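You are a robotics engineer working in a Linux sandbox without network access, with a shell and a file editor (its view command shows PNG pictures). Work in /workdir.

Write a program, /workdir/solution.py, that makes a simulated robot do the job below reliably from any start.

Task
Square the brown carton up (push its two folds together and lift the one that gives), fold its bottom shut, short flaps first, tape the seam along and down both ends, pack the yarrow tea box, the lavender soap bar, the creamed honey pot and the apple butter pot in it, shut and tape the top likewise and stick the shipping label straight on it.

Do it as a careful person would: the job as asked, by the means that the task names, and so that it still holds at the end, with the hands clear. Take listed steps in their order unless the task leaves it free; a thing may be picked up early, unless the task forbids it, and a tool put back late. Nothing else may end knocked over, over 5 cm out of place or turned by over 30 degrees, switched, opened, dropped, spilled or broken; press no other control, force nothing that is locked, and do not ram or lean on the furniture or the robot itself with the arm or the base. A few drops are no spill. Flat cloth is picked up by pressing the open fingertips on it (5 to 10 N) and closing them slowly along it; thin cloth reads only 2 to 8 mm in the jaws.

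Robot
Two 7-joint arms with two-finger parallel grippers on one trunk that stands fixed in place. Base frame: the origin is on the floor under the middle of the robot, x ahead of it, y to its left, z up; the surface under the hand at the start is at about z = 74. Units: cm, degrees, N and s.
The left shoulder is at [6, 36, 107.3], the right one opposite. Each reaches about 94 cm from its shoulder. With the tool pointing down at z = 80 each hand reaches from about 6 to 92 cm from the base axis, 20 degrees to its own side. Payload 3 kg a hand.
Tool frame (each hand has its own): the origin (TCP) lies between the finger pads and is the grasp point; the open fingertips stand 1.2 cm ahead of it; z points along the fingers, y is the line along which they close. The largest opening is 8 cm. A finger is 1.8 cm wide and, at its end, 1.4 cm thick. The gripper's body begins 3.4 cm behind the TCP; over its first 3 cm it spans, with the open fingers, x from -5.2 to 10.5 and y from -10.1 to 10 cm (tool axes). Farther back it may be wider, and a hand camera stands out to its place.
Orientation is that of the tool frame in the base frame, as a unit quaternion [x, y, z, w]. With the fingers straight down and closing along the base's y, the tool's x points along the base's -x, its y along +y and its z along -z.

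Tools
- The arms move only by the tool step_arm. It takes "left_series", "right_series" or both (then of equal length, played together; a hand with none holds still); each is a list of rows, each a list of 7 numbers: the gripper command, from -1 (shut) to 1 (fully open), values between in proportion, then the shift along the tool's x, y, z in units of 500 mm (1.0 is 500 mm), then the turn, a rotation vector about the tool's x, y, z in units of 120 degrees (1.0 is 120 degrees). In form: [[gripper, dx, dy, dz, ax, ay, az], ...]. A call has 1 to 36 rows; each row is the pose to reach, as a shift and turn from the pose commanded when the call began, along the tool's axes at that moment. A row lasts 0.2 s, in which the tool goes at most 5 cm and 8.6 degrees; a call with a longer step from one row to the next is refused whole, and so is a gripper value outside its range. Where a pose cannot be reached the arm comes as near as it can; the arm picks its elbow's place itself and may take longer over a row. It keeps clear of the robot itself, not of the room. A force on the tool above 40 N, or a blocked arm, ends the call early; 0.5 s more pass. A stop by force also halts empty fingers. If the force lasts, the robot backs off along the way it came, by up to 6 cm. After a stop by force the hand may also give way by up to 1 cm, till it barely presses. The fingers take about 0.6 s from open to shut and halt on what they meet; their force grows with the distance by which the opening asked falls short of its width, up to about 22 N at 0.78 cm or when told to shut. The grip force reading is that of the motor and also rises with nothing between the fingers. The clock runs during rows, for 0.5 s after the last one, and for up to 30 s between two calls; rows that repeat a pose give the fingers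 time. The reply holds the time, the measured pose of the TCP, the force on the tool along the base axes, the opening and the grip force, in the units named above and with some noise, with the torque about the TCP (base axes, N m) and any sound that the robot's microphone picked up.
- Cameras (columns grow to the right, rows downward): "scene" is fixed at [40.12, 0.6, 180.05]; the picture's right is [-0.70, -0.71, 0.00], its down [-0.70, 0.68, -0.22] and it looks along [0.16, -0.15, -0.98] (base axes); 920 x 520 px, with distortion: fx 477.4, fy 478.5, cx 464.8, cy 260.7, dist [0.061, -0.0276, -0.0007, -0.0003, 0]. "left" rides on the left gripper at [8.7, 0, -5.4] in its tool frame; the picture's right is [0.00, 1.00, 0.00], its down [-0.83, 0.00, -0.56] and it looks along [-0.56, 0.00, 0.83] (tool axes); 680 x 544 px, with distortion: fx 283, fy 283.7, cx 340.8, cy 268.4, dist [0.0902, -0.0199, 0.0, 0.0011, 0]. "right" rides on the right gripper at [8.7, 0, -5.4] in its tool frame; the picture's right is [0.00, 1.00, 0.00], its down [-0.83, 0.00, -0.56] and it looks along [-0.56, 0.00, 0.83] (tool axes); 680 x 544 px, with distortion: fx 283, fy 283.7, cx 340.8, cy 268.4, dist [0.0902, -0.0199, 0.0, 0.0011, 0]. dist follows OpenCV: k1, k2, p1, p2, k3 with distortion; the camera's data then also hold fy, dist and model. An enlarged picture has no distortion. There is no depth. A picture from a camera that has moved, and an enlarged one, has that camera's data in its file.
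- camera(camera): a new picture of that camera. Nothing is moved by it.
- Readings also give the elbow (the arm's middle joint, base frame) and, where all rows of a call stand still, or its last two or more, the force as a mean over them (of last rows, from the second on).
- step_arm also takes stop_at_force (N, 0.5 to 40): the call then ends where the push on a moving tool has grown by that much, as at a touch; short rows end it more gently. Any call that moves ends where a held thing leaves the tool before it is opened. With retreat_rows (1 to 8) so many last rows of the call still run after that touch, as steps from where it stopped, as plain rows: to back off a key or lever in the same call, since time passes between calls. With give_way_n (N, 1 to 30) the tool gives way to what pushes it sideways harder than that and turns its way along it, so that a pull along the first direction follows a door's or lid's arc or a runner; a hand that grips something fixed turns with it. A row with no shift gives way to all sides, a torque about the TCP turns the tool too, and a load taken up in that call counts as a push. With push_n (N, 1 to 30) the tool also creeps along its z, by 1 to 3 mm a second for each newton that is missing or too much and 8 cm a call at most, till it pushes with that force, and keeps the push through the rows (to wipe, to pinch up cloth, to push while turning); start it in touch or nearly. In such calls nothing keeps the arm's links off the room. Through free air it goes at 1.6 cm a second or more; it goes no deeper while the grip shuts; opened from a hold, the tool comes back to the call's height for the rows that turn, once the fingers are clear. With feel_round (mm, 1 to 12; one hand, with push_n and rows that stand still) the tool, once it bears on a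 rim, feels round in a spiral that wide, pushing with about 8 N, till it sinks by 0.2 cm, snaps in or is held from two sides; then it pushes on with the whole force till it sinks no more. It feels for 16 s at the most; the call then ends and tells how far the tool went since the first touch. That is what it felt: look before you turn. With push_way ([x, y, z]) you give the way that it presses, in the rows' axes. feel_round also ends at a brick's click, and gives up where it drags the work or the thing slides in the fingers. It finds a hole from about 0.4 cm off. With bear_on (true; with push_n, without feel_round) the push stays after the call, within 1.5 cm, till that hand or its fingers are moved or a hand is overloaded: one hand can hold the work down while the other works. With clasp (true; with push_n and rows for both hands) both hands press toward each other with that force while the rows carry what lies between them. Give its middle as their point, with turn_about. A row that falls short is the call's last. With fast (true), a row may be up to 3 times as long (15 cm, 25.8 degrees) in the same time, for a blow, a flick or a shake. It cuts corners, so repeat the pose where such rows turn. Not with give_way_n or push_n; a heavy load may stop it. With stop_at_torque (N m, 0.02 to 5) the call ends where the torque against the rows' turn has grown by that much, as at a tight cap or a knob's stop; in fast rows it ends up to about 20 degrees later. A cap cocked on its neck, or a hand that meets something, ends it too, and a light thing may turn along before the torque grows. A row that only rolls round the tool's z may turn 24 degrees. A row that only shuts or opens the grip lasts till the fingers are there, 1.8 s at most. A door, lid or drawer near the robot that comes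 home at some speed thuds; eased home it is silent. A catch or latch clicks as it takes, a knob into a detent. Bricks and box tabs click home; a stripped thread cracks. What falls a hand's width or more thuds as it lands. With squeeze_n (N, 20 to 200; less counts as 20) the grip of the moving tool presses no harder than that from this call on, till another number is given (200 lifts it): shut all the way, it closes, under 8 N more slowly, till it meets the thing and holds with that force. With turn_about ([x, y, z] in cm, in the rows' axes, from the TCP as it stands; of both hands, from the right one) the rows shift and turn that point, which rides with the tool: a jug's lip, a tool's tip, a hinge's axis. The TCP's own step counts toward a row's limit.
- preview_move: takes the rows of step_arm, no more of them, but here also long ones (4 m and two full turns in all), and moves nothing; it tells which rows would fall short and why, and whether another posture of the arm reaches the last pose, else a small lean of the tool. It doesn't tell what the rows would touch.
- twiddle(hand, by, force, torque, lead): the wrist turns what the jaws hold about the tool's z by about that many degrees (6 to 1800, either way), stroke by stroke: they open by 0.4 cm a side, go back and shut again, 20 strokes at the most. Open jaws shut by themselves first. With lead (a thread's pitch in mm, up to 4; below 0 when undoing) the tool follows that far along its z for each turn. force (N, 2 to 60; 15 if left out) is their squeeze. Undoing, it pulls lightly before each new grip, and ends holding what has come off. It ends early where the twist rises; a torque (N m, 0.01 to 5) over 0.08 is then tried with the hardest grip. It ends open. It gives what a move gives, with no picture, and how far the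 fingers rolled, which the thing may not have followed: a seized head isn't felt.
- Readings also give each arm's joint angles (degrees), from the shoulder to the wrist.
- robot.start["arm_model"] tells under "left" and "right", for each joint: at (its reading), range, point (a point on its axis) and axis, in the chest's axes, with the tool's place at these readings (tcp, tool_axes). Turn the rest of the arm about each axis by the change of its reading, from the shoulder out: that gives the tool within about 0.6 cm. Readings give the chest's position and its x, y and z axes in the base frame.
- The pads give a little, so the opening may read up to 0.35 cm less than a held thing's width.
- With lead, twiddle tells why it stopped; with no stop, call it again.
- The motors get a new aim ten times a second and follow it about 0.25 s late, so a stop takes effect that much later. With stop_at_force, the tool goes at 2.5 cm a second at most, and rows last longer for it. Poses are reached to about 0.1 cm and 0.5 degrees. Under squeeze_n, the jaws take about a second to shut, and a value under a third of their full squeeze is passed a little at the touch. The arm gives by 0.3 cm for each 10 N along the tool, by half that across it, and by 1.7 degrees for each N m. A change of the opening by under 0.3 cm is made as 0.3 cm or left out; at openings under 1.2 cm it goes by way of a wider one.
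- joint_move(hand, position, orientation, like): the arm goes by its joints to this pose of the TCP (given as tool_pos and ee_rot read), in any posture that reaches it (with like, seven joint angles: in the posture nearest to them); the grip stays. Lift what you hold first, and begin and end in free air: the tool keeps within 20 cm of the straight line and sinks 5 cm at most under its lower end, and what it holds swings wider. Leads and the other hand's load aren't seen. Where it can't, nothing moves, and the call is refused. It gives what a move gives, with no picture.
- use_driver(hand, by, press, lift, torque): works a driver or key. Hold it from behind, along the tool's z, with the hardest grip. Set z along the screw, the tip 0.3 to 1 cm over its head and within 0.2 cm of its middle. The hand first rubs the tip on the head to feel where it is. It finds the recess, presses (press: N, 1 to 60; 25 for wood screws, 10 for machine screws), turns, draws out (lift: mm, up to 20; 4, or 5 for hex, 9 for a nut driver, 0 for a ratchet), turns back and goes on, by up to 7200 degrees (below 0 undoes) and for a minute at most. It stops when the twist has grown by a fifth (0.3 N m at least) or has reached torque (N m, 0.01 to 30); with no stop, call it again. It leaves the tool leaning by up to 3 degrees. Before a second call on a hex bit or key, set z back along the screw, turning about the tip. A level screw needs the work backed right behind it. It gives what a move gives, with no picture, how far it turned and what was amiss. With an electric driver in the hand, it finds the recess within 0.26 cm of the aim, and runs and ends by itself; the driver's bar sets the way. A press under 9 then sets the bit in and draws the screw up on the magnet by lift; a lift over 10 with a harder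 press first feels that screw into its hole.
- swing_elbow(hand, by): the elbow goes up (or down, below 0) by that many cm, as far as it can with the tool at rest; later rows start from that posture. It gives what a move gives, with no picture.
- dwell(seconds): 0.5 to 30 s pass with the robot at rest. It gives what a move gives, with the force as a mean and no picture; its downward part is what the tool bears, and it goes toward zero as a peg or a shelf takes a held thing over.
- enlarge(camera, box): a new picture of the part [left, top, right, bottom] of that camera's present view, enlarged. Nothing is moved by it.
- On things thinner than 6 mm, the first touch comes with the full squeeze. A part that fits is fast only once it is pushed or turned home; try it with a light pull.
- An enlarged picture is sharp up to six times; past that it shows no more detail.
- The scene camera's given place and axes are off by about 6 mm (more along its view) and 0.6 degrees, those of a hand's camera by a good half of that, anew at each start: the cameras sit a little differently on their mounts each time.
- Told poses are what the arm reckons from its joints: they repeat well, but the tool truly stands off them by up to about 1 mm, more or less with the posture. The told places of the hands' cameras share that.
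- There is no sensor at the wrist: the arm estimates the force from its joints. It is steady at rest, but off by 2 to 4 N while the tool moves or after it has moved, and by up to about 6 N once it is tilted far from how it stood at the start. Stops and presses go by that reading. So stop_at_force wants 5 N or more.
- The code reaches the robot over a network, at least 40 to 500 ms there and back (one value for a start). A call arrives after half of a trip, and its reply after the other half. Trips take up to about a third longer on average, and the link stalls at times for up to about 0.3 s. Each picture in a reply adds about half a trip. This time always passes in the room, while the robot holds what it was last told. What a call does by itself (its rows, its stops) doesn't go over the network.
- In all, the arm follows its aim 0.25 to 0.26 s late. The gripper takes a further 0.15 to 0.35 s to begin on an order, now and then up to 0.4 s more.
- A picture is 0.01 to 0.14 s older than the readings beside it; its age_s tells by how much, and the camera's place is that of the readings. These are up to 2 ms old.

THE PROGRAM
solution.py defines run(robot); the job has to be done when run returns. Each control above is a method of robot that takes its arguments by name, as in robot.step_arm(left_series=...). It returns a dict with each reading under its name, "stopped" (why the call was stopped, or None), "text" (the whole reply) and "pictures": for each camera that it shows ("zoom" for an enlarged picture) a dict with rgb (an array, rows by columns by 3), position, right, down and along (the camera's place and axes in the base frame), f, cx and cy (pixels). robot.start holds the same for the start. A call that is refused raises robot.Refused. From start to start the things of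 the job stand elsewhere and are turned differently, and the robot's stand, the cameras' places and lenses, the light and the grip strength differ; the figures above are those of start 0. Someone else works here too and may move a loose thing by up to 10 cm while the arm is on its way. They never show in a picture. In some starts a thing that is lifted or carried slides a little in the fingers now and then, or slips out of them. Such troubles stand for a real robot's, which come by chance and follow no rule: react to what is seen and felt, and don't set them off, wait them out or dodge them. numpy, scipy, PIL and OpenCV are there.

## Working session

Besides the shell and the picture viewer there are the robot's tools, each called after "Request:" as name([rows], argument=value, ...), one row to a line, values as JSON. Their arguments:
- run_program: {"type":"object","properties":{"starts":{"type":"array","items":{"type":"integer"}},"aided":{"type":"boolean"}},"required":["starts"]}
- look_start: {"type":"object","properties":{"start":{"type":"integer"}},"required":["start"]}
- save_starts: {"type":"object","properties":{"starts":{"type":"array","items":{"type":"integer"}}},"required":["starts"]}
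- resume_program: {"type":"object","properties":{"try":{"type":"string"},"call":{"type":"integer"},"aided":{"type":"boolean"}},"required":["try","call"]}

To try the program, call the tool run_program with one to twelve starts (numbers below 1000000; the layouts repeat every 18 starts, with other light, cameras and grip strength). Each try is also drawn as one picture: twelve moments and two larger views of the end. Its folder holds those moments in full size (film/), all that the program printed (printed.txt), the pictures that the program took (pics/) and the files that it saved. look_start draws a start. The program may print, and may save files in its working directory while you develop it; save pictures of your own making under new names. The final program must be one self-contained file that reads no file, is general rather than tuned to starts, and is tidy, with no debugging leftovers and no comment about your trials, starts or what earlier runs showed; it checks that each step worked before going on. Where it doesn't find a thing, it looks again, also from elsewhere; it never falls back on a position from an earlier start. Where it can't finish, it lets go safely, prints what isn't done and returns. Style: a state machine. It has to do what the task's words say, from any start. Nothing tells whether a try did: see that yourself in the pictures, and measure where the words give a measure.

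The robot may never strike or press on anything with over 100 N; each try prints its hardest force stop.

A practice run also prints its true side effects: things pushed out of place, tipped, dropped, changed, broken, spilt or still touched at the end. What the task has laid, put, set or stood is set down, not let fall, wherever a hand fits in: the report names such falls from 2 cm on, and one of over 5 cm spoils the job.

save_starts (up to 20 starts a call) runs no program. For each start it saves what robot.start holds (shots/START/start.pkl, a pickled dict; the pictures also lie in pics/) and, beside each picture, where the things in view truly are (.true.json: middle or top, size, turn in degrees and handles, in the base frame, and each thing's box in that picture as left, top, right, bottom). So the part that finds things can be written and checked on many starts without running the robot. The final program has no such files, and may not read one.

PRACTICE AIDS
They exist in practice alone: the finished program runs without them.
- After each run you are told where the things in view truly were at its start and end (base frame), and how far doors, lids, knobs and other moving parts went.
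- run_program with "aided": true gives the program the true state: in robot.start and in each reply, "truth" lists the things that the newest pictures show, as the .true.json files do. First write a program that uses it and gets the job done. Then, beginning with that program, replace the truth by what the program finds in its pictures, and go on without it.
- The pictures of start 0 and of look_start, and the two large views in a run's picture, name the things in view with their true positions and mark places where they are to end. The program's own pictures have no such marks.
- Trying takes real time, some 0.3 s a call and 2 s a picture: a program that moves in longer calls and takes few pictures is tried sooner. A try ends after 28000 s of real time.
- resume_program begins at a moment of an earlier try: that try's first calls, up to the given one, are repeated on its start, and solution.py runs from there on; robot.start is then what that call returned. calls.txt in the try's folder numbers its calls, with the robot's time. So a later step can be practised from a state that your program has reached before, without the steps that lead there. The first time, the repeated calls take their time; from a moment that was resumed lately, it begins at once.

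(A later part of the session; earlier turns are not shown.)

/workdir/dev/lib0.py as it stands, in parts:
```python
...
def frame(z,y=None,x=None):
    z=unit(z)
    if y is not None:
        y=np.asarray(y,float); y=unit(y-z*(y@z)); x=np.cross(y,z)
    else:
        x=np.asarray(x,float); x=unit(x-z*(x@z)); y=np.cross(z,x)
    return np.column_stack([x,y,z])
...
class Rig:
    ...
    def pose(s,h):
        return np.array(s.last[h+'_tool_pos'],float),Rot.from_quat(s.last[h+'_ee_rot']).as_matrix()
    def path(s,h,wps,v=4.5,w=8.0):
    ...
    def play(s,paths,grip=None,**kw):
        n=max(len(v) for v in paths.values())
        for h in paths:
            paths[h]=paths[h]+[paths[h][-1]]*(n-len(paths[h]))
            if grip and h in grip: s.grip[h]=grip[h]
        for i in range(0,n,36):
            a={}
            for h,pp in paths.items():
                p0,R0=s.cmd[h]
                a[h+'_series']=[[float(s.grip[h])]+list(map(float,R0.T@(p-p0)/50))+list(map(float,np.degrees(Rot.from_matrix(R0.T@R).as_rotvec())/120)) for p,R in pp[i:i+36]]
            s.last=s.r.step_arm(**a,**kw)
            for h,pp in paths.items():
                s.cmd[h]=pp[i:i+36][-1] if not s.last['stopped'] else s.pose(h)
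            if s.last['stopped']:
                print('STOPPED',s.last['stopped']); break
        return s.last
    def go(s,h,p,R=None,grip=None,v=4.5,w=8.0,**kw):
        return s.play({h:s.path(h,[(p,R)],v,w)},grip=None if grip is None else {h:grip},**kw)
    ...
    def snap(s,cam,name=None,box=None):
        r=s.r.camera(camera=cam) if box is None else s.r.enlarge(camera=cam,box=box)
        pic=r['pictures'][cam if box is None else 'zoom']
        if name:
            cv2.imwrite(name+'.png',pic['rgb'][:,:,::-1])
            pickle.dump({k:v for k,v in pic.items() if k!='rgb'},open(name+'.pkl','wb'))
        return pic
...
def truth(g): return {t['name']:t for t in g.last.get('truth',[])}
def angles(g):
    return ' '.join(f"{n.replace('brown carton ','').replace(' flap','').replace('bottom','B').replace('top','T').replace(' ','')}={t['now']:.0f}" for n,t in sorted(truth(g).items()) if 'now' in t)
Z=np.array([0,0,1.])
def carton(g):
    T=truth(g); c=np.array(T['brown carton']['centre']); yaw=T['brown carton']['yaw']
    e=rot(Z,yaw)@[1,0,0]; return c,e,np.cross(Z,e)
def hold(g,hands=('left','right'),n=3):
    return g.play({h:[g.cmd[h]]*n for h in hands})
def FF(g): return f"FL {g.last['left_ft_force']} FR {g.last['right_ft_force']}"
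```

View /tmp/m.png

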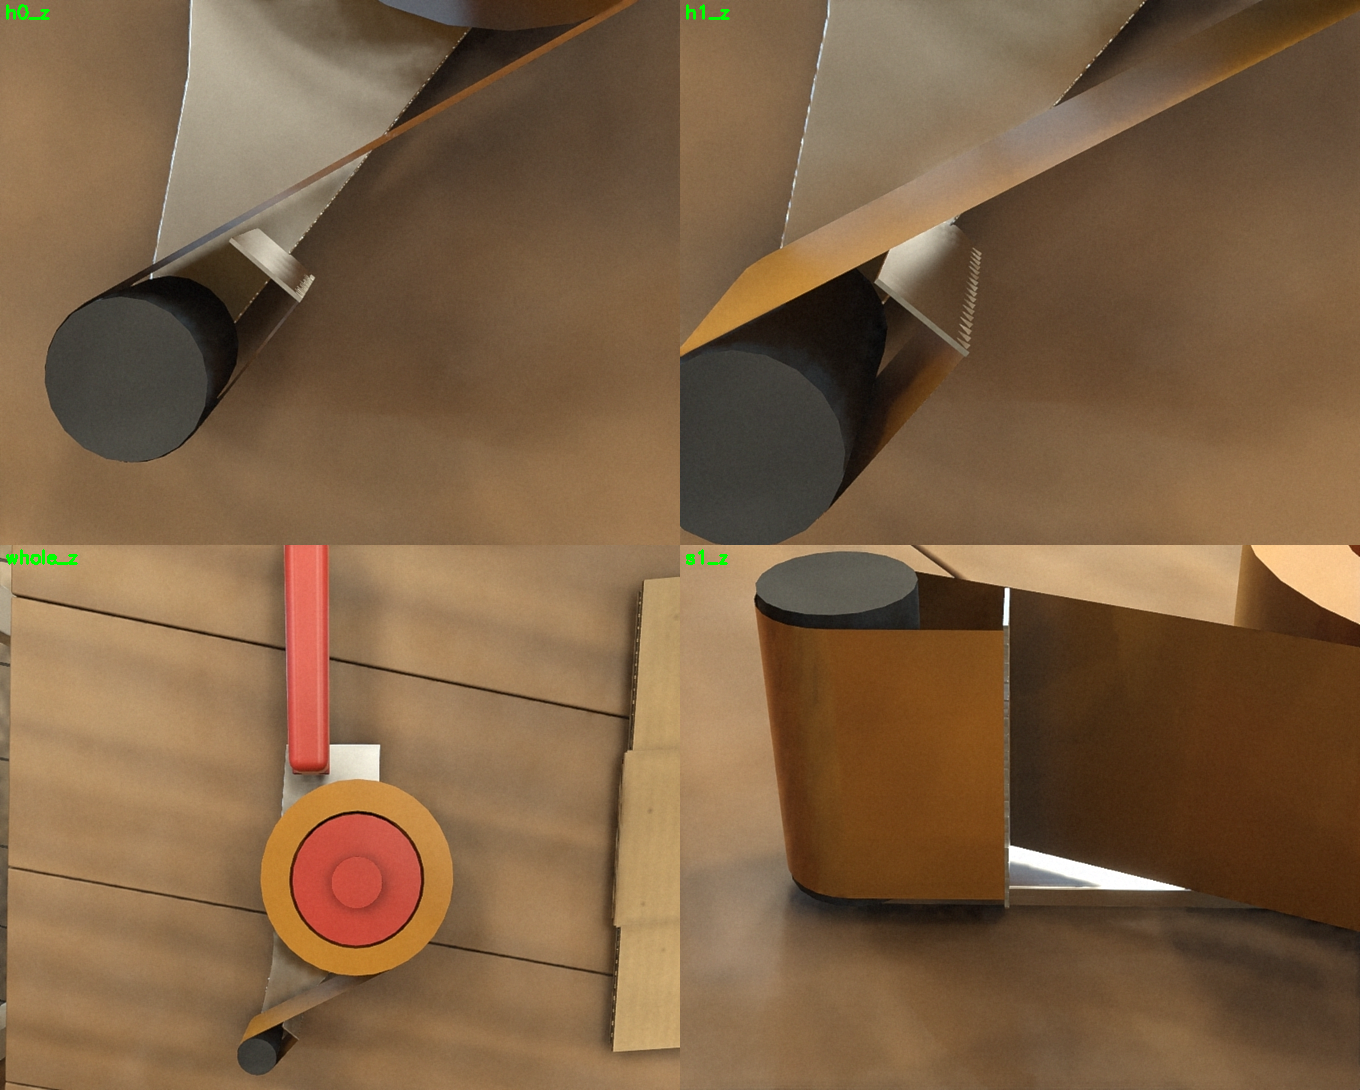

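```bash
cd /workdir; python3 - <<'E'
s=open('dev/lib0.py').read()
s=s.replace("""                s.cmd[h]=pp[i:i+36][-1] if not s.last['stopped'] else s.pose(h)
            if s.last['stopped']:
                print('STOPPED',s.last['stopped']); break""","""                s.cmd[h]=pp[i:i+36][-1] if not (s.last['stopped'] or 'out of reach' in s.last['text']) else s.pose(h)
            if s.last['stopped']:
                print('STOPPED',s.last['stopped']); break
            if 'out of reach' in s.last['text']:
                print('REACH',s.last['text'][:200]); break""")
s+='''
def r1(v): return np.round(np.asarray(v,float),1).tolist()
def both(g,L,R,grip=None,v=4.5,w=8.0,**kw):
    a=g.path('left',L,v,w); b=g.path('right',R,v,w)
    return g.play({'left':a,'right':b},grip=grip,**kw)
def Q(g): return f"qL {np.round(g.last['left_joint angles']).astype(int).tolist()} qR {np.round(g.last['right_joint angles']).astype(int).tolist()}"
'''
open('dev/lib0.py','w').write(s)
E
cat > solution.py <<'E'
import sys; sys.path.insert(0,'/workdir/dev')
from lib0 import *
def run(robot):
    g=Rig(robot)
    c,e,f=carton(g); c[2]=74
    RL=frame(-Z+0.2*e,x=-e)
    RR=frame(-Z+0.1*e,x=e)
    tip=np.array([-0.9,0,1.2])
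    A=c-12*e; C=c+29*e
    pl=A-0.4*e+Z*0.45-RL@tip; pr=C+0.4*e+Z*0.4-RR@tip
    both(g,[(pl+Z*12,RL)],[(pr+Z*12,RR)],grip={'left':0.3,'right':0.3})
    both(g,[(pl,RL)],[(pr,RR)],v=2); hold(g)
    def rep(tag):
        T=truth(g); print(tag,FF(g),T['brown carton left wall']['now'],T['brown carton']['centre'],T['brown carton']['tilt'])
        return T['brown carton left wall']['now']
    for d,h in ((1.5,0),(1.9,0.7),(2.3,1.4),(2.7,2.1),(3.1,2.8),(3.5,3.5)):
        g.go('right',pr-d*e+h*Z,RR,v=0.3); hold(g)
        a=rep((d,h))
        if a>6: break
    def arc(t): 
        t=np.radians(t); return pr-1.0*e-17*(1-np.cos(t))*e+17*(np.sin(t)-0.035)*Z+0.35*np.sin(t)*e
    g.play({'right':g.path('right',[(arc(t),RR) for t in range(25,61,5)],v=0.8)}); hold(g); rep(60)
    g.play({'right':g.path('right',[(arc(t)+0.3*e,RR) for t in range(55,15,-5)]+[(arc(20)+2*e,RR),(arc(20)+2*e+6*Z,RR)],v=1.5)}); hold(g); th=rep('off')
    c,e,f=carton(g); c[2]=74; B=c+12*e+0.35*Z
    # cradle: y along e, outer finger lower
    RC=frame(-Z-0.25*e,y=-e)
    def cr(t,dz=0):
        t=np.radians(t); Cc=B+17*(np.cos(t)*e+np.sin(t)*Z)+0.35*Z+0.3*e
        return Cc-RC@np.array([-2.5,0,-0.1])+dz*Z
    g.go('right',cr(th,4)+e,RC,grip=0.25); g.go('right',cr(th,0.3)+e,RC,v=1.5); rep('cradle')
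    g.snap('right','r0'); g.snap('left','l0')
    for t in (30,40,50,60,65,70,75,80):
        g.go('right',cr(t,0.1),RC,v=0.8); hold(g); rep(t)
    g.snap('scene','s0')
    for dz in (-0.2,-0.4,-0.6):
        g.go('right',cr(80,dz),RC,v=0.8); hold(g); rep(dz)
        if g.last['right_ft_force'][2]>9: break
    g.go('left',g.cmd['left'][0]-2*e+0.5*Z,v=0.5); hold(g); rep('left off')
    g.go('left',g.cmd['left'][0]-14*e+10*Z); 
    for t in (85,90,95,100,110,120,125):
        g.go('right',cr(t,dz),RC,v=0.8); hold(g); rep(t)
    g.snap('left','l1')
    for t in (115,105,95,90):
        g.go('right',cr(t,0.3),RC,v=0.8); hold(g); rep(t)
    g.go('right',cr(90,5)+e,RC); hold(g); rep('free'); print(angles(g))
E
```

```text
(no output)
```

Request:
run_program(starts=[11], aided=true)

```text
start 11: the program ran to its end; ended at 97 s after 70 calls; force stops 0; side effects: none; picture: runs/013_start11/film.png
truly, at the start (base frame, cm): brown carton middle [58.7, -9.7, 74.2], turned -85.0 degrees; yarrow tea box middle [61.8, 33.3, 75.8], turned 178.0 degrees; brown carton inside top [54.3, -10.1, 82.8], turned -85.0 degrees; lavender soap bar middle [71.1, 12.4, 75.3], turned 124.0 degrees; creamed honey pot middle [52.0, 14.6, 76.0], turned 72.0 degrees; apple butter pot middle [50.4, 30.9, 76.0], turned 98.0 degrees; shipping label middle [85.3, 16.8, 81.5], turned -74.0 degrees; brown carton back wall middle [60.1, -26.7, 75.2], turned to 178.0 degrees (shut 90.0, open 0.0); brown carton left wall middle [58.4, -6.2, 74.9], turned to 2.0 degrees (shut 90.0, open 0.0); brown carton back top flap middle [69.4, -25.9, 75.2], turned to 0.0 degrees (shut 90.0, open 0.0); brown carton front top flap middle [68.1, -9.0, 74.2], turned to 0.0 degrees (shut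 90.0, open 0.0); brown carton back bottom flap middle [50.7, -27.4, 75.2], turned to 0.0 degrees (shut 90.0, open 0.0); brown carton left top flap middle [67.4, -5.5, 74.9], turned to 0.0 degrees (shut 90.0, open 0.0); brown carton right wall middle [60.4, -30.2, 74.5], turned to 2.0 degrees (shut 90.0, open 0.0); brown carton front bottom flap middle [49.4, -10.5, 74.2], turned to 0.0 degrees (shut 90.0, open 0.0); brown carton left bottom flap middle [49.5, -7.0, 74.9], turned to 0.0 degrees (shut 90.0, open 0.0)
truly, at the end (base frame, cm): brown carton middle [58.6, -9.3, 74.2], turned -85.0 degrees; yarrow tea box middle [61.8, 33.3, 75.8], turned 178.0 degrees; brown carton inside top [54.1, -9.7, 82.8], turned -85.0 degrees; lavender soap bar middle [71.1, 12.4, 75.3], turned 124.0 degrees; creamed honey pot middle [52.0, 14.6, 76.0], turned 72.0 degrees; apple butter pot middle [50.4, 30.9, 76.0], turned 98.0 degrees; shipping label middle [85.3, 16.8, 81.5], turned -74.0 degrees; brown carton back wall middle [60.0, -25.7, 78.9], turned to 165.1 degrees (shut 90.0, open 0.0); brown carton back bottom flap middle [50.6, -26.5, 78.9], turned to 0.0 degrees (shut 90.0, open 0.0); brown carton back top flap middle [69.3, -24.9, 78.9], turned to 0.0 degrees (shut 90.0, open 0.0); brown carton right wall middle [60.3, -29.5, 76.4], turned to 14.9 degrees (shut 90.0, open 0.0); brown carton right bottom flap middle [51.4, -30.3, 76.4], turned to -0.0 degrees (shut 90.0, open 0.0); brown carton right top flap middle [69.3, -28.8, 76.4], turned to -0.0 degrees (shut 90.0, open 0.0); brown carton left wall middle [58.3, -5.5, 76.7], turned to 14.9 degrees (shut 90.0, open 0.0); brown carton front bottom flap middle [49.2, -10.1, 74.2], turned to 0.0 degrees (shut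 90.0, open 0.0); brown carton left bottom flap middle [49.3, -6.3, 76.7], turned to 0.0 degrees (shut 90.0, open 0.0)
truly, parts that move: brown carton back wall turns from 90 (shut) to 0 (open) degrees: 178 at the start, 119.5 to 178 on the way, 165.1 at the end; brown carton left wall turns from 90 (shut) to 0 (open) degrees: 2 at the start, 2 to 60.5 on the way, 14.9 at the end; brown carton back top flap turns from 90 (shut) to 0 (open) degrees: 0 at the start, 0 to 0 on the way, 0 at the end; brown carton front top flap turns from 90 (shut) to 0 (open) degrees: 0 at the start, 0 to 0 on the way, 0 at the end; brown carton back bottom flap turns from 90 (shut) to 0 (open) degrees: 0 at the start, 0 to 0 on the way, 0 at the end; brown carton left top flap turns from 90 (shut) to 0 (open) degrees: 0 at the start, 0 to 0 on the way, 0 at the end; brown carton right wall turns from 90 (shut) to 0 (open) degrees: 2 at the start, 2 to 60.5 on the way, 14.9 at the end; brown carton front bottom flap turns from 90 (shut) to 0 (open) degrees: 0 at the start, 0 to 0 on the way, 0 at the end
(1.5, 0) FL [-1.8, 7.6, 2.5] FR [1.2, -8.2, -0.2] 2.0 [58.6, -8.9, 74.2] 0
(1.9, 0.7) FL [-2.4, 11.7, 3.5] FR [1.2, -11.4, -0.2] 2.0 [58.6, -8.7, 74.4] 1
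(2.3, 1.4) FL [-2.9, 15.3, 4.3] FR [2.0, -15.8, 1.1] 2.0 [58.6, -8.5, 74.6] 2
(2.7, 2.1) FL [-3.1, 17.9, 4.8] FR [1.6, -20.1, 0.4] 9.3 [58.6, -8.4, 74.2] 0
60 FL [-0.8, 5.3, 1.7] FR [0.5, -5.6, 4.1] 60.5 [58.6, -9.2, 74.2] 0
off FL [0.4, 0.7, 2.2] FR [1.0, -0.3, -0.2] 16.4 [58.6, -9.3, 74.2] 0
cradle FL [0.0, 0.2, 1.4] FR [0.1, 1.3, -0.2] 14.9 [58.6, -9.3, 74.2] 0
30 FL [-0.1, 0.2, 1.5] FR [0.1, 0.1, -1.9] 14.9 [58.6, -9.3, 74.2] 0
40 FL [0.1, 0.2, 1.4] FR [0.5, 0.4, -1.0] 14.9 [58.6, -9.3, 74.2] 0
50 FL [0.1, 0.2, 1.5] FR [0.7, -0.4, 0.9] 14.9 [58.6, -9.3, 74.2] 0
60 FL [0.1, 0.2, 1.5] FR [0.3, 1.3, -3.0] 14.9 [58.6, -9.3, 74.2] 0
65 FL [0.0, 0.2, 1.5] FR [-0.8, -0.4, -0.5] 14.9 [58.6, -9.3, 74.2] 0
70 FL [0.1, 0.2, 1.5] FR [1.9, -0.1, -1.1] 14.9 [58.6, -9.3, 74.2] 0
75 FL [0.1, 0.2, 1.5] FR [0.1, -0.6, -1.3] 14.9 [58.6, -9.3, 74.2] 0
80 FL [0.1, 0.2, 1.5] FR [0.5, -0.2, -0.7] 14.9 [58.6, -9.3, 74.2] 0
-0.2 FL [0.1, 0.2, 1.5] FR [-0.3, 0.3, -0.2] 14.9 [58.6, -9.3, 74.2] 0
-0.4 FL [0.1, 0.2, 1.5] FR [-0.5, 1.0, -0.4] 14.9 [58.6, -9.3, 74.2] 0
-0.6 FL [0.1, 0.1, 1.5] FR [-0.8, 0.5, 1.1] 14.9 [58.6, -9.3, 74.2] 0
left off FL [0.0, 1.5, 1.6] FR [-0.8, 0.8, 1.6] 14.9 [58.6, -9.3, 74.2] 0
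85 FL [0.8, 0.4, 0.3] FR [0.5, -0.1, 0.5] 14.9 [58.6, -9.3, 74.2] 0
90 FL [0.8, 0.4, 0.3] FR [0.1, -0.9, 0.3] 14.9 [58.6, -9.3, 74.2] 0
95 FL [0.8, 0.4, 0.3] FR [1.0, 1.6, 1.7] 14.9 [58.6, -9.3, 74.2] 0
100 FL [0.8, 0.4, 0.2] FR [1.3, 0.3, -0.3] 14.9 [58.6, -9.3, 74.2] 0
110 FL [0.8, 0.4, 0.3] FR [1.1, 0.3, 0.8] 14.9 [58.6, -9.3, 74.2] 0
120 FL [0.8, 0.7, 0.2] FR [-0.3, -0.6, 0.5] 14.9 [58.6, -9.3, 74.2] 0
125 FL [0.8, 0.7, 0.6] FR [-0.6, 0.6, -0.3] 14.9 [58.6, -9.3, 74.2] 0
115 FL [0.8, 0.7, 0.7] FR [1.9, 1.9, -0.3] 14.9 [58.6, -9.3, 74.2] 0
105 FL [0.8, 0.6, 0.8] FR [1.3, 1.6, 1.2] 14.9 [58.6, -9.3, 74.2] 0
95 FL [0.8, 0.7, 0.8] FR [-0.2, 1.6, 0.7] 14.9 [58.6, -9.3, 74.2] 0
90 FL [0.7, 0.6, 0.7] FR [1.4, 0.2, 0.3] 14.9 [58.6, -9.3, 74.2] 0
free FL [0.8, 0.6, 1.0] FR [-0.5, 1.9, 0.4] 14.9 [58.6, -9.3, 74.2] 0
backB=0 backT=0 backwall=165 frontB=0 leftB=0 leftT=0 leftwall=15 rightB=-0 rightT=-0 rightwall=15
```

```bash
cd /workdir; head -20 runs/013_start11/calls.txt | cut -c1-110
cat > solution.py <<'E'
import sys; sys.path.insert(0,'/workdir/dev')
from lib0 import *
def run(robot):
    g=Rig(robot)
    def rep(tag):
        T=truth(g); print(tag,FF(g),T['brown carton left wall']['now'],T['brown carton']['centre'],T['brown carton']['tilt'])
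        return T['brown carton left wall']['now']
    hold(g); th=rep('off')
    c,e,f=carton(g); c[2]=74; B=c+12*e+0.35*Z
    RC=frame(-Z-0.25*e,y=-e)
    def cr(t,dz=0):
        t=np.radians(t); Cc=B+17*(np.cos(t)*e+np.sin(t)*Z)+0.35*Z+0.3*e
        return Cc-RC@np.array([0,-2.5,-0.1])+dz*Z
    g.go('right',cr(th,4)+e,RC,grip=0.25); g.go('right',cr(th,0.3)+e,RC,v=1.5); rep('cradle')
    for t in (30,40,50,60,70,75):
        g.go('right',cr(t,0.1),RC,v=0.8); hold(g); rep(t)
    for dz in (-0.2,-0.4,-0.6):
        g.go('right',cr(75,dz),RC,v=0.8); hold(g); rep(dz)
        if g.last['right_ft_force'][2]>12: break
    g.go('left',g.cmd['left'][0]-2*e+0.5*Z,v=0.5); hold(g); rep('left off')
    g.go('left',g.cmd['left'][0]-14*e+10*Z); 
    for t in (80,90,100,110,120,125):
        g.go('right',cr(t,dz),RC,v=0.8); hold(g); rep(t)
    robot.dwell(seconds=3); hold(g); rep('held')
    for t in (115,105,95,90):
        g.go('right',cr(t,0.3),RC,v=0.8); hold(g); rep(t)
    g.go('right',cr(90,5)+e,RC); hold(g); rep('free')
    robot.dwell(seconds=10); hold(g); rep('later')
E
```

```text
1 3.1 s step_arm
2 5.0 s step_arm
3 6.2 s step_arm
4 8.2 s step_arm
5 9.4 s step_arm
6 10.7 s step_arm
7 12.0 s step_arm
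8 13.3 s step_arm
9 14.6 s step_arm
10 15.9 s step_arm
11 17.2 s step_arm
12 21.9 s step_arm
13 23.2 s step_arm
14 26.9 s step_arm
15 28.1 s step_arm
16 31.2 s step_arm
17 32.5 s step_arm
18 32.7 s camera
19 33.0 s camera
20 35.3 s step_arm
```

Request:
resume_program(try="runs/013_start11", call=15, aided=true)

```text
start 11: the program ran to its end; ended at 109 s after 50 calls; force stops 0; side effects: none; picture: runs/014_start11/film.png
truly, at the start (base frame, cm): brown carton middle [58.7, -9.7, 74.2], turned -85.0 degrees; yarrow tea box middle [61.8, 33.3, 75.8], turned 178.0 degrees; brown carton inside top [54.3, -10.1, 82.8], turned -85.0 degrees; lavender soap bar middle [71.1, 12.4, 75.3], turned 124.0 degrees; creamed honey pot middle [52.0, 14.6, 76.0], turned 72.0 degrees; apple butter pot middle [50.4, 30.9, 76.0], turned 98.0 degrees; shipping label middle [85.3, 16.8, 81.5], turned -74.0 degrees; brown carton back wall middle [60.1, -26.7, 75.2], turned to 178.0 degrees (shut 90.0, open 0.0); brown carton left wall middle [58.4, -6.2, 74.9], turned to 2.0 degrees (shut 90.0, open 0.0); brown carton back top flap middle [69.4, -25.9, 75.2], turned to 0.0 degrees (shut 90.0, open 0.0); brown carton front top flap middle [68.1, -9.0, 74.2], turned to 0.0 degrees (shut 90.0, open 0.0); brown carton back bottom flap middle [50.7, -27.4, 75.2], turned to 0.0 degrees (shut 90.0, open 0.0); brown carton left top flap middle [67.4, -5.5, 74.9], turned to 0.0 degrees (shut 90.0, open 0.0); brown carton right wall middle [60.4, -30.2, 74.5], turned to 2.0 degrees (shut 90.0, open 0.0); brown carton front bottom flap middle [49.4, -10.5, 74.2], turned to 0.0 degrees (shut 90.0, open 0.0); brown carton left bottom flap middle [49.5, -7.0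, 74.9], turned to 0.0 degrees (shut 90.0, open 0.0)
truly, at the end (base frame, cm): brown carton middle [58.6, -9.4, 74.2], turned -85.0 degrees; yarrow tea box middle [61.8, 33.3, 75.8], turned 178.0 degrees; brown carton inside top [54.1, -9.7, 82.8], turned -85.0 degrees; lavender soap bar middle [71.1, 12.4, 75.3], turned 124.0 degrees; creamed honey pot middle [52.0, 14.6, 76.0], turned 72.0 degrees; apple butter pot middle [50.4, 30.9, 76.0], turned 98.0 degrees; shipping label middle [85.3, 16.8, 81.5], turned -74.0 degrees; brown carton back wall middle [60.0, -25.6, 79.4], turned to 163.6 degrees (shut 90.0, open 0.0); brown carton back top flap middle [69.3, -24.8, 79.4], turned to 0.0 degrees (shut 90.0, open 0.0); brown carton back bottom flap middle [50.6, -26.4, 79.4], turned to 0.0 degrees (shut 90.0, open 0.0); brown carton right wall middle [60.3, -29.5, 76.6], turned to 16.4 degrees (shut 90.0, open 0.0); brown carton right top flap middle [69.3, -28.7, 76.6], turned to -0.0 degrees (shut 90.0, open 0.0); brown carton right bottom flap middle [51.4, -30.3, 76.6], turned to -0.0 degrees (shut 90.0, open 0.0); brown carton left wall middle [58.3, -5.5, 77.0], turned to 16.4 degrees (shut 90.0, open 0.0); brown carton left top flap middle [67.2, -4.7, 76.9], turned to 0.0 degrees (shut 90.0, open 0.0); brown carton left bottom flap middle [49.3, -6.2, 76.9], turned to 0.0 degrees (shut 90.0, open 0.0)
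truly, parts that move: brown carton back wall turns from 90 (shut) to 0 (open) degrees: 178 at the start, 119.5 to 178 on the way, 163.6 at the end; brown carton left wall turns from 90 (shut) to 0 (open) degrees: 2 at the start, 2 to 60.5 on the way, 16.4 at the end; brown carton back top flap turns from 90 (shut) to 0 (open) degrees: 0 at the start, 0 to 0 on the way, 0 at the end; brown carton front top flap turns from 90 (shut) to 0 (open) degrees: 0 at the start, 0 to 0 on the way, 0 at the end; brown carton back bottom flap turns from 90 (shut) to 0 (open) degrees: 0 at the start, 0 to 0 on the way, 0 at the end; brown carton left top flap turns from 90 (shut) to 0 (open) degrees: 0 at the start, 0 to 0 on the way, 0 at the end; brown carton right wall turns from 90 (shut) to 0 (open) degrees: 2 at the start, 2 to 60.5 on the way, 16.4 at the end; brown carton front bottom flap turns from 90 (shut) to 0 (open) degrees: 0 at the start, 0 to 0 on the way, 0 at the end
off FL [0.4, 0.8, 2.2] FR [0.9, -0.1, -0.1] 16.4 [58.6, -9.3, 74.2] 0
cradle FL [0.5, 0.4, 2.0] FR [-0.7, 1.6, 0.0] 16.4 [58.6, -9.4, 74.2] 0
30 FL [0.5, 0.4, 1.8] FR [-0.4, -0.1, -0.6] 16.4 [58.6, -9.4, 74.2] 0
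40 FL [0.7, 0.1, 1.7] FR [-1.2, -1.7, -1.5] 16.4 [58.6, -9.4, 74.2] 0
50 FL [0.7, 0.1, 1.7] FR [1.1, 0.1, -0.2] 16.4 [58.6, -9.4, 74.2] 0
60 FL [0.7, 0.0, 1.7] FR [0.3, -0.8, -1.7] 16.4 [58.6, -9.4, 74.2] 0
70 FL [0.6, 0.0, 1.7] FR [-1.3, 0.2, -0.2] 16.4 [58.6, -9.4, 74.2] 0
75 FL [0.6, 0.0, 1.8] FR [-0.3, -0.8, -1.1] 16.4 [58.6, -9.4, 74.2] 0
-0.2 FL [0.6, 0.0, 1.7] FR [-1.3, 0.8, 0.3] 16.4 [58.6, -9.4, 74.2] 0
-0.4 FL [0.6, 0.0, 1.7] FR [-1.1, 0.6, 0.3] 16.4 [58.6, -9.4, 74.2] 0
-0.6 FL [0.7, 0.0, 1.7] FR [-1.4, 1.1, 0.9] 16.4 [58.6, -9.4, 74.2] 0
left off FL [0.0, -0.2, 1.6] FR [-1.0, 1.2, 0.4] 16.4 [58.6, -9.4, 74.2] 0
80 FL [-0.4, 0.8, 0.9] FR [-0.2, 0.8, -1.6] 16.4 [58.6, -9.4, 74.2] 0
90 FL [-0.4, 0.9, 0.9] FR [1.5, -0.2, 0.3] 16.4 [58.6, -9.4, 74.2] 0
100 FL [-0.4, 0.9, 0.9] FR [0.1, 0.3, 0.9] 16.4 [58.6, -9.4, 74.2] 0
110 FL [-0.4, 0.9, 0.9] FR [-1.0, 0.8, 1.7] 16.4 [58.6, -9.4, 74.2] 0
120 FL [-0.5, 0.9, 0.9] FR [-0.3, 0.4, 0.1] 16.4 [58.6, -9.4, 74.2] 0
125 FL [-0.5, 0.9, 1.0] FR [-0.2, 0.4, -0.2] 16.4 [58.6, -9.4, 74.2] 0
held FL [-0.4, 0.9, 0.9] FR [-0.3, 0.5, 0.0] 16.4 [58.6, -9.4, 74.2] 0
115 FL [-0.4, 0.9, 1.3] FR [1.5, 1.8, -0.4] 16.4 [58.6, -9.4, 74.2] 0
105 FL [-0.5, 0.9, 1.3] FR [1.1, 1.9, 0.0] 16.4 [58.6, -9.4, 74.2] 0
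95 FL [-0.4, 0.9, 1.4] FR [-0.3, 1.8, 0.9] 16.4 [58.6, -9.4, 74.2] 0
90 FL [-0.5, 0.9, 1.3] FR [0.6, 1.1, 0.8] 16.4 [58.6, -9.4, 74.2] 0
free FL [-0.4, 1.0, 1.4] FR [-0.9, 1.8, -0.2] 16.4 [58.6, -9.4, 74.2] 0
later FL [-0.3, 1.1, 1.4] FR [-0.8, 1.9, -0.1] 16.4 [58.6, -9.4, 74.2] 0
```

```bash
cd /workdir; cat > solution.py <<'E'
import sys; sys.path.insert(0,'/workdir/dev')
from lib0 import *
def run(robot):
    g=Rig(robot)
    def rep(tag):
        T=truth(g); print(tag,FF(g),T['brown carton left wall']['now'],T['brown carton']['centre'],T['brown carton']['tilt'])
        return T['brown carton left wall']['now']
    hold(g); th=rep('off')
    c,e,f=carton(g); c[2]=74; B=c+12*e+0.35*Z
    RR=frame(-Z+0.1*e,x=e)
    def cr(t,d=0):
        t=np.radians(t); Cc=B+17*(np.cos(t)*e+np.sin(t)*Z)+0.35*np.sin(t)*e+0.2*e
        return Cc-RR@np.array([-0.9,0,-0.3])+d*e
    for top,wait in ((60,0),(60,10),(60,30),(70,0),(70,10)):
        g.go('right',cr(th,1.0),RR,v=2); g.go('right',cr(th,-0.3),RR,v=0.5)
        g.play({'right':g.path('right',[(cr(t,-0.3),RR) for t in np.linspace(th+3,top,12)],v=1.2)}); rep('top')
        if wait: g.last=robot.dwell(seconds=wait); rep('waited')
        g.play({'right':g.path('right',[(cr(t,0.5),RR) for t in np.linspace(top,th,10)]+[(cr(th,1.5),RR)],v=1.5)}); hold(g); th=rep('rest')
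    # friction: press on the front bottom flap with the left hand is blocked, so push the carton by the right hand alone
    g.go('left',g.cmd['left'][0]-3*e+10*Z)
    g.go('right',cr(th,1.0),RR,v=2); hold(g,n=6); rep('free')
    g.go('right',cr(th,-3.0),RR,v=0.3); hold(g,n=6); rep('slid')
E
```

```text
(no output)
```

Request:
resume_program(try="runs/013_start11", call=15, aided=true)

```text
start 11: the program ran to its end; ended at 147 s after 34 calls; force stops 0; side effects: none; picture: runs/015_start11/film.png
truly, at the start (base frame, cm): brown carton middle [58.7, -9.7, 74.2], turned -85.0 degrees; yarrow tea box middle [61.8, 33.3, 75.8], turned 178.0 degrees; brown carton inside top [54.3, -10.1, 82.8], turned -85.0 degrees; lavender soap bar middle [71.1, 12.4, 75.3], turned 124.0 degrees; creamed honey pot middle [52.0, 14.6, 76.0], turned 72.0 degrees; apple butter pot middle [50.4, 30.9, 76.0], turned 98.0 degrees; shipping label middle [85.3, 16.8, 81.5], turned -74.0 degrees; brown carton back wall middle [60.1, -26.7, 75.2], turned to 178.0 degrees (shut 90.0, open 0.0); brown carton left wall middle [58.4, -6.2, 74.9], turned to 2.0 degrees (shut 90.0, open 0.0); brown carton back top flap middle [69.4, -25.9, 75.2], turned to 0.0 degrees (shut 90.0, open 0.0); brown carton front top flap middle [68.1, -9.0, 74.2], turned to 0.0 degrees (shut 90.0, open 0.0); brown carton back bottom flap middle [50.7, -27.4, 75.2], turned to 0.0 degrees (shut 90.0, open 0.0); brown carton left top flap middle [67.4, -5.5, 74.9], turned to 0.0 degrees (shut 90.0, open 0.0); brown carton right wall middle [60.4, -30.2, 74.5], turned to 2.0 degrees (shut 90.0, open 0.0); brown carton front bottom flap middle [49.4, -10.5, 74.2], turned to 0.0 degrees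 (shut 90.0, open 0.0); brown carton left bottom flap middle [49.5, -7.0, 74.9], turned to 0.0 degrees (shut 90.0, open 0.0)
truly, at the end (base frame, cm): brown carton middle [58.4, -6.4, 74.2], turned -85.0 degrees; creamed honey pot middle [52.0, 14.6, 76.0], turned 72.0 degrees; shipping label middle [85.3, 16.8, 81.5], turned -74.0 degrees; brown carton right wall middle [60.0, -26.3, 77.3], turned to 21.6 degrees (shut 90.0, open 0.0); brown carton left wall middle [58.0, -2.3, 77.7], turned to 21.6 degrees (shut 90.0, open 0.0); brown carton back wall middle [59.7, -22.2, 80.8], turned to 158.4 degrees (shut 90.0, open 0.0); brown carton right top flap middle [69.0, -25.6, 77.3], turned to -0.0 degrees (shut 90.0, open 0.0); brown carton right bottom flap middle [51.1, -27.1, 77.3], turned to -0.0 degrees (shut 90.0, open 0.0); brown carton left bottom flap middle [49.1, -3.0, 77.7], turned to 0.0 degrees (shut 90.0, open 0.0); brown carton left top flap middle [67.0, -1.5, 77.7], turned to 0.0 degrees (shut 90.0, open 0.0); brown carton back top flap middle [69.0, -21.4, 80.8], turned to 0.0 degrees (shut 90.0, open 0.0); brown carton back bottom flap middle [50.3, -22.9, 80.8], turned to 0.0 degrees (shut 90.0, open 0.0); brown carton front bottom flap middle [49.0, -7.2, 74.2], turned to 0.0 degrees (shut 90.0, open 0.0); brown carton front top flap middle [67.7, -5.6, 74.2], turned to 0.0 degrees (shut 90.0, open 0.0); red tape gun middle [65.4, -54.6, 76.9], turned 10.0 degrees; label feeder middle [87.8, 17.5, 77.7], turned -74.0 degrees
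truly, parts that move: brown carton back wall turns from 90 (shut) to 0 (open) degrees: 178 at the start, 109.6 to 178 on the way, 158.4 at the end; brown carton left wall turns from 90 (shut) to 0 (open) degrees: 2 at the start, 2 to 70.4 on the way, 21.6 at the end; brown carton back top flap turns from 90 (shut) to 0 (open) degrees: 0 at the start, 0 to 0 on the way, 0 at the end; brown carton front top flap turns from 90 (shut) to 0 (open) degrees: 0 at the start, 0 to 0 on the way, 0 at the end; brown carton back bottom flap turns from 90 (shut) to 0 (open) degrees: 0 at the start, 0 to 0 on the way, 0 at the end; brown carton left top flap turns from 90 (shut) to 0 (open) degrees: 0 at the start, 0 to 0 on the way, 0 at the end; brown carton right wall turns from 90 (shut) to 0 (open) degrees: 2 at the start, 2 to 70.4 on the way, 21.6 at the end; brown carton front bottom flap turns from 90 (shut) to 0 (open) degrees: 0 at the start, 0 to 0 on the way, 0 at the end
off FL [0.4, 0.8, 2.2] FR [0.9, -0.1, -0.1] 16.4 [58.6, -9.3, 74.2] 0
top FL [0.4, 4.0, -0.1] FR [-0.2, -3.1, 1.1] 60.2 [58.6, -9.3, 74.2] 0
rest FL [1.1, 1.2, 1.4] FR [-0.4, 1.1, -0.8] 17.1 [58.6, -9.4, 74.2] 0
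top FL [0.5, 5.3, 0.6] FR [0.0, -2.5, 3.2] 60.1 [58.6, -9.3, 74.2] 0
waited FL [0.2, 5.5, 0.6] FR [0.1, -2.6, 3.4] 60.1 [58.6, -9.3, 74.2] 0
rest FL [0.5, 1.7, 1.6] FR [-0.8, 0.6, -0.8] 19.3 [58.6, -9.4, 74.2] 0
top FL [0.0, 5.8, 0.5] FR [0.2, -5.6, 4.4] 60.2 [58.6, -9.3, 74.2] 0
waited FL [-0.2, 6.0, 0.9] FR [0.4, -5.5, 4.7] 60.2 [58.6, -9.3, 74.2] 0
rest FL [0.3, 1.1, 2.4] FR [-1.7, 1.0, -0.4] 19.4 [58.6, -9.3, 74.2] 0
top FL [-2.9, 12.8, 5.9] FR [0.6, -8.5, 3.5] 70.0 [58.7, -9.6, 74.2] 0
rest FL [-0.4, 1.3, 2.9] FR [-0.7, 1.9, 1.9] 19.4 [58.6, -9.4, 74.2] 0
top FL [-3.5, 14.0, 5.2] FR [0.7, -10.5, 5.3] 70.2 [58.7, -9.6, 74.2] 0
waited FL [-2.9, 13.1, 5.6] FR [0.6, -10.3, 5.6] 70.4 [58.8, -9.6, 74.2] 0
rest FL [-0.4, 1.6, 2.8] FR [0.0, 0.1, 0.4] 22.9 [58.6, -9.4, 74.2] 0
free FL [-0.4, 0.2, 2.7] FR [0.7, -1.0, 0.4] 22.9 [58.6, -9.4, 74.2] 0
slid FL [-0.8, 0.4, 2.2] FR [-0.2, -0.8, 0.6] 21.6 [58.4, -6.4, 74.2] 0
```

```bash
cd /workdir; cat > solution.py <<'E'
import sys; sys.path.insert(0,'/workdir/dev')
from lib0 import *
def run(robot):
    g=Rig(robot)
    def rep(tag):
        T=truth(g); print(tag,FF(g),T['brown carton left wall']['now'],T['brown carton']['centre'],T['brown carton']['tilt'])
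        return T['brown carton left wall']['now']
    hold(g); th=rep('off')
    c,e,f=carton(g); c[2]=74; B=c+12*e+0.35*Z
    RC=frame(-Z-0.3*e,y=-e)
    def cr(t,d=0,dz=0):
        t=np.radians(t); Cc=B+17*(np.cos(t)*e+np.sin(t)*Z)+0.35*Z+0.3*e
        return Cc-RC@np.array([0,-3.0,1.2-6*0.3])+dz*Z+d*e
    def arc(a,b,d=0,dz=0,v=1.2): g.play({'right':g.path('right',[(cr(t,d,dz),RC) for t in np.linspace(a,b,int(abs(a-b)/4)+2)[1:]],v=v)})
    g.go('right',cr(th,1,4),RC,grip=0.5); g.go('right',cr(th,1,0.2),RC,v=1.5); g.go('right',cr(th,-0.5,0.2),RC,v=0.5); rep('cradle')
    arc(th,40,-0.4,0.2); rep(40)
    arc(40,62,-0.3,0.1); rep(62)
    for dz in (-0.2,-0.4,-0.6,-0.8,-1.0):
        g.go('right',cr(62,-0.3,dz),RC,v=0.8); rep(dz)
        if g.last['right_ft_force'][2]>12: break
    g.go('left',g.cmd['left'][0]-2*e+0.5*Z,v=0.5); hold(g); rep('left off')
    g.go('left',g.cmd['left'][0]-18*e+14*Z); 
    a=62
    for t in (75,90,105,120,135):
        arc(a,t,-0.3,dz); a=t; rep(t)
    g.last=robot.dwell(seconds=8); rep('held')
    for t in (110,90,75,60,45,30):
        arc(a,t,0,0.2); a=t; rep(t)
    g.go('right',cr(a,2,5),RC); hold(g); rep('free')
E
```

```text
(no output)
```

Request:
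resume_program(try="runs/013_start11", call=15, aided=true)

```text
start 11: the program ran to its end; ended at 75 s after 26 calls; force stops 0; side effects: none; picture: runs/016_start11/film.png
truly, at the start (base frame, cm): brown carton middle [58.7, -9.7, 74.2], turned -85.0 degrees; yarrow tea box middle [61.8, 33.3, 75.8], turned 178.0 degrees; brown carton inside top [54.3, -10.1, 82.8], turned -85.0 degrees; lavender soap bar middle [71.1, 12.4, 75.3], turned 124.0 degrees; creamed honey pot middle [52.0, 14.6, 76.0], turned 72.0 degrees; apple butter pot middle [50.4, 30.9, 76.0], turned 98.0 degrees; shipping label middle [85.3, 16.8, 81.5], turned -74.0 degrees; brown carton back wall middle [60.1, -26.7, 75.2], turned to 178.0 degrees (shut 90.0, open 0.0); brown carton left wall middle [58.4, -6.2, 74.9], turned to 2.0 degrees (shut 90.0, open 0.0); brown carton back top flap middle [69.4, -25.9, 75.2], turned to 0.0 degrees (shut 90.0, open 0.0); brown carton front top flap middle [68.1, -9.0, 74.2], turned to 0.0 degrees (shut 90.0, open 0.0); brown carton back bottom flap middle [50.7, -27.4, 75.2], turned to 0.0 degrees (shut 90.0, open 0.0); brown carton left top flap middle [67.4, -5.5, 74.9], turned to 0.0 degrees (shut 90.0, open 0.0); brown carton right wall middle [60.4, -30.2, 74.5], turned to 2.0 degrees (shut 90.0, open 0.0); brown carton front bottom flap middle [49.4, -10.5, 74.2], turned to 0.0 degrees (shut 90.0, open 0.0); brown carton left bottom flap middle [49.5, -7.0, 74.9], turned to 0.0 degrees (shut 90.0, open 0.0)
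truly, at the end (base frame, cm): brown carton middle [58.0, -3.9, 74.2], turned -86.0 degrees; brown carton inside top [53.5, -4.2, 82.8], turned -86.0 degrees; lavender soap bar middle [71.2, 12.5, 75.3], turned 125.0 degrees; creamed honey pot middle [52.0, 14.6, 76.0], turned 72.0 degrees; shipping label middle [85.3, 16.8, 81.5], turned -74.0 degrees; brown carton right wall middle [59.3, -24.1, 76.6], turned to 16.2 degrees (shut 90.0, open 0.0); brown carton back wall middle [59.1, -20.2, 79.3], turned to 163.8 degrees (shut 90.0, open 0.0); brown carton right top flap middle [68.3, -23.5, 76.6], turned to -0.0 degrees (shut 90.0, open 0.0); brown carton right bottom flap middle [50.4, -24.7, 76.6], turned to -0.0 degrees (shut 90.0, open 0.0); brown carton back top flap middle [68.4, -19.6, 79.3], turned to 0.0 degrees (shut 90.0, open 0.0); brown carton back bottom flap middle [49.7, -20.8, 79.3], turned to 0.0 degrees (shut 90.0, open 0.0); red tape gun middle [65.4, -54.6, 76.9], turned 10.0 degrees; brown carton left wall middle [57.7, 0.0, 76.9], turned to 16.2 degrees (shut 90.0, open 0.0); brown carton left bottom flap middle [48.7, -0.7, 76.9], turned to 0.0 degrees (shut 90.0, open 0.0); brown carton left top flap middle [66.7, 0.6, 76.9], turned to 0.0 degrees (shut 90.0, open 0.0); brown carton front bottom flap middle [48.6, -4.6, 74.2], turned to -0.0 degrees (shut 90.0, open 0.0)
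truly, parts that move: brown carton back wall turns from 90 (shut) to 0 (open) degrees: 178 at the start, 116.8 to 178 on the way, 163.8 at the end; brown carton left wall turns from 90 (shut) to 0 (open) degrees: 2 at the start, 2 to 63.2 on the way, 16.2 at the end; brown carton back top flap turns from 90 (shut) to 0 (open) degrees: 0 at the start, 0 to 0 on the way, 0 at the end; brown carton front top flap turns from 90 (shut) to 0 (open) degrees: 0 at the start, 0 to 0.1 on the way, 0.1 at the end; brown carton back bottom flap turns from 90 (shut) to 0 (open) degrees: 0 at the start, 0 to 0 on the way, 0 at the end; brown carton left top flap turns from 90 (shut) to 0 (open) degrees: 0 at the start, 0 to 0 on the way, 0 at the end; brown carton right wall turns from 90 (shut) to 0 (open) degrees: 2 at the start, 2 to 63.2 on the way, 16.2 at the end; brown carton front bottom flap turns from 90 (shut) to 0 (open) degrees: 0 at the start, 0 to 0 on the way, -0 at the end
off FL [0.4, 0.8, 2.2] FR [0.9, -0.1, -0.1] 16.4 [58.6, -9.3, 74.2] 0
cradle FL [-0.5, 4.4, 2.0] FR [-0.5, -5.5, 0.3] 16.6 [58.6, -9.1, 74.2] 0
40 FL [-0.5, 4.2, 0.9] FR [-0.3, -4.9, 3.2] 41.1 [58.6, -9.2, 74.2] 0
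62 FL [-0.3, 5.0, 1.1] FR [0.5, -5.2, 3.8] 63.2 [58.6, -9.3, 74.2] 0
-0.2 FL [-0.6, 4.7, 1.6] FR [-1.0, -6.4, 8.0] 63.0 [58.6, -9.3, 74.2] 0
-0.4 FL [-0.1, 4.3, 1.1] FR [-1.8, -7.8, 11.7] 62.9 [58.7, -9.3, 74.2] 0
-0.6 FL [0.1, 4.0, 1.2] FR [-1.0, -7.9, 13.6] 62.6 [58.7, -9.3, 74.2] 0
left off FL [-0.2, 1.0, 3.1] FR [0.6, -2.8, 0.7] 55.9 [58.5, -7.4, 74.3] 1
75 FL [-0.4, 0.3, 1.4] FR [-0.5, -0.6, 0.0] 16.2 [58.0, -3.9, 74.2] 0
90 FL [-0.4, 0.3, 1.5] FR [0.0, -0.9, -0.5] 16.2 [58.0, -3.9, 74.2] 0
105 FL [-0.2, 0.4, 1.4] FR [-0.1, 0.9, 0.0] 16.2 [58.0, -3.9, 74.2] 0
120 FL [-0.5, 0.4, 1.4] FR [1.1, -2.0, 0.4] 16.2 [58.0, -3.9, 74.2] 0
135 FL [-0.7, 0.8, 1.4] FR [-0.6, 1.0, -0.1] 16.2 [58.0, -3.9, 74.2] 0
held FL [-0.7, 0.7, 1.3] FR [-0.3, 1.0, 0.0] 16.2 [58.0, -3.9, 74.2] 0
110 FL [-0.8, 1.1, 1.5] FR [1.5, 3.5, 0.6] 16.2 [58.0, -3.9, 74.2] 0
90 FL [-0.6, 0.9, 1.6] FR [1.6, 0.5, 0.1] 16.2 [58.0, -3.9, 74.2] 0
75 FL [-0.5, 1.0, 1.6] FR [0.4, 0.9, 0.4] 16.2 [58.0, -3.9, 74.2] 0
60 FL [-0.6, 1.1, 1.6] FR [0.0, 1.1, 1.3] 16.2 [58.0, -3.9, 74.2] 0
45 FL [-0.4, 0.9, 1.5] FR [0.0, 1.2, 0.8] 16.2 [58.0, -3.9, 74.2] 0
30 FL [-0.5, 0.9, 1.5] FR [-0.8, 0.5, 0.7] 16.2 [58.0, -3.9, 74.2] 0
free FL [-0.2, 0.9, 1.7] FR [1.2, 1.0, 1.1] 16.2 [58.0, -3.9, 74.2] 0
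```

```bash
cd /workdir; cat > solution.py <<'E'
import sys; sys.path.insert(0,'/workdir/dev')
from lib0 import *
def run(robot):
    g=Rig(robot)
    def rep(tag):
        T=truth(g); print(tag,FF(g),T['brown carton left wall']['now'],T['brown carton']['centre'],T['brown carton']['tilt'])
        return T['brown carton left wall']['now']
    hold(g); th=rep('off')
    c,e,f=carton(g); c[2]=74; B=c+12*e+0.35*Z; A=c-12*e
    RL=frame(-Z+0.53*e,x=-e); pl=A-0.4*e+Z*1.0+1.5*f-RL@np.array([-0.9,0,1.2])
    g.go('left',pl+2*Z-0.3*e,RL); g.go('left',pl,RL,v=1)
    RC=frame(-Z-0.3*e,y=-e)
    def cr(t,d=0,dz=0):
        t=np.radians(t); Cc=B+17*(np.cos(t)*e+np.sin(t)*Z)+0.35*Z+0.3*e
        return Cc-RC@np.array([0,-3.0,1.2-6*0.3])+dz*Z+d*e
    def arc(a,b,d=0,dz=0,v=1.2): g.play({'right':g.path('right',[(cr(t,d,dz),RC) for t in np.linspace(a,b,int(abs(a-b)/4)+2)[1:]],v=v)})
    g.go('right',cr(th,1,4),RC,grip=0.5); g.go('right',cr(th,1,0.2),RC,v=1.5); g.go('right',cr(th,-0.5,0.2),RC,v=0.5); rep('cradle')
    arc(th,40,-0.4,0.2); rep(40)
    arc(40,70,-0.3,0.1); rep(70)
    arc(70,80,-0.3,0.1); rep(80)
    arc(80,88,-0.3,0.1); rep(88)
    for dz in (-0.3,-0.6,-0.8,-1.0):
        g.go('right',cr(88,-0.3,dz),RC,v=0.8); rep(dz)
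        if g.last['right_ft_force'][2]>14: break
    g.go('left',g.cmd['left'][0]-1.5*e+1*Z,v=0.5); hold(g); rep('left off')
    g.go('left',g.cmd['left'][0]-18*e+14*Z); 
    a=88
    for t in (100,110,120,135):
        arc(a,t,-0.3,dz); a=t; rep(t)
    g.last=robot.dwell(seconds=8); rep('held')
    for t in (110,90,75,60,45,30):
        arc(a,t,0,dz if t>80 else 0.2); a=t; rep(t)
    g.go('right',cr(a,2,5),RC); hold(g); rep('free')
E
```

```text
(no output)
```

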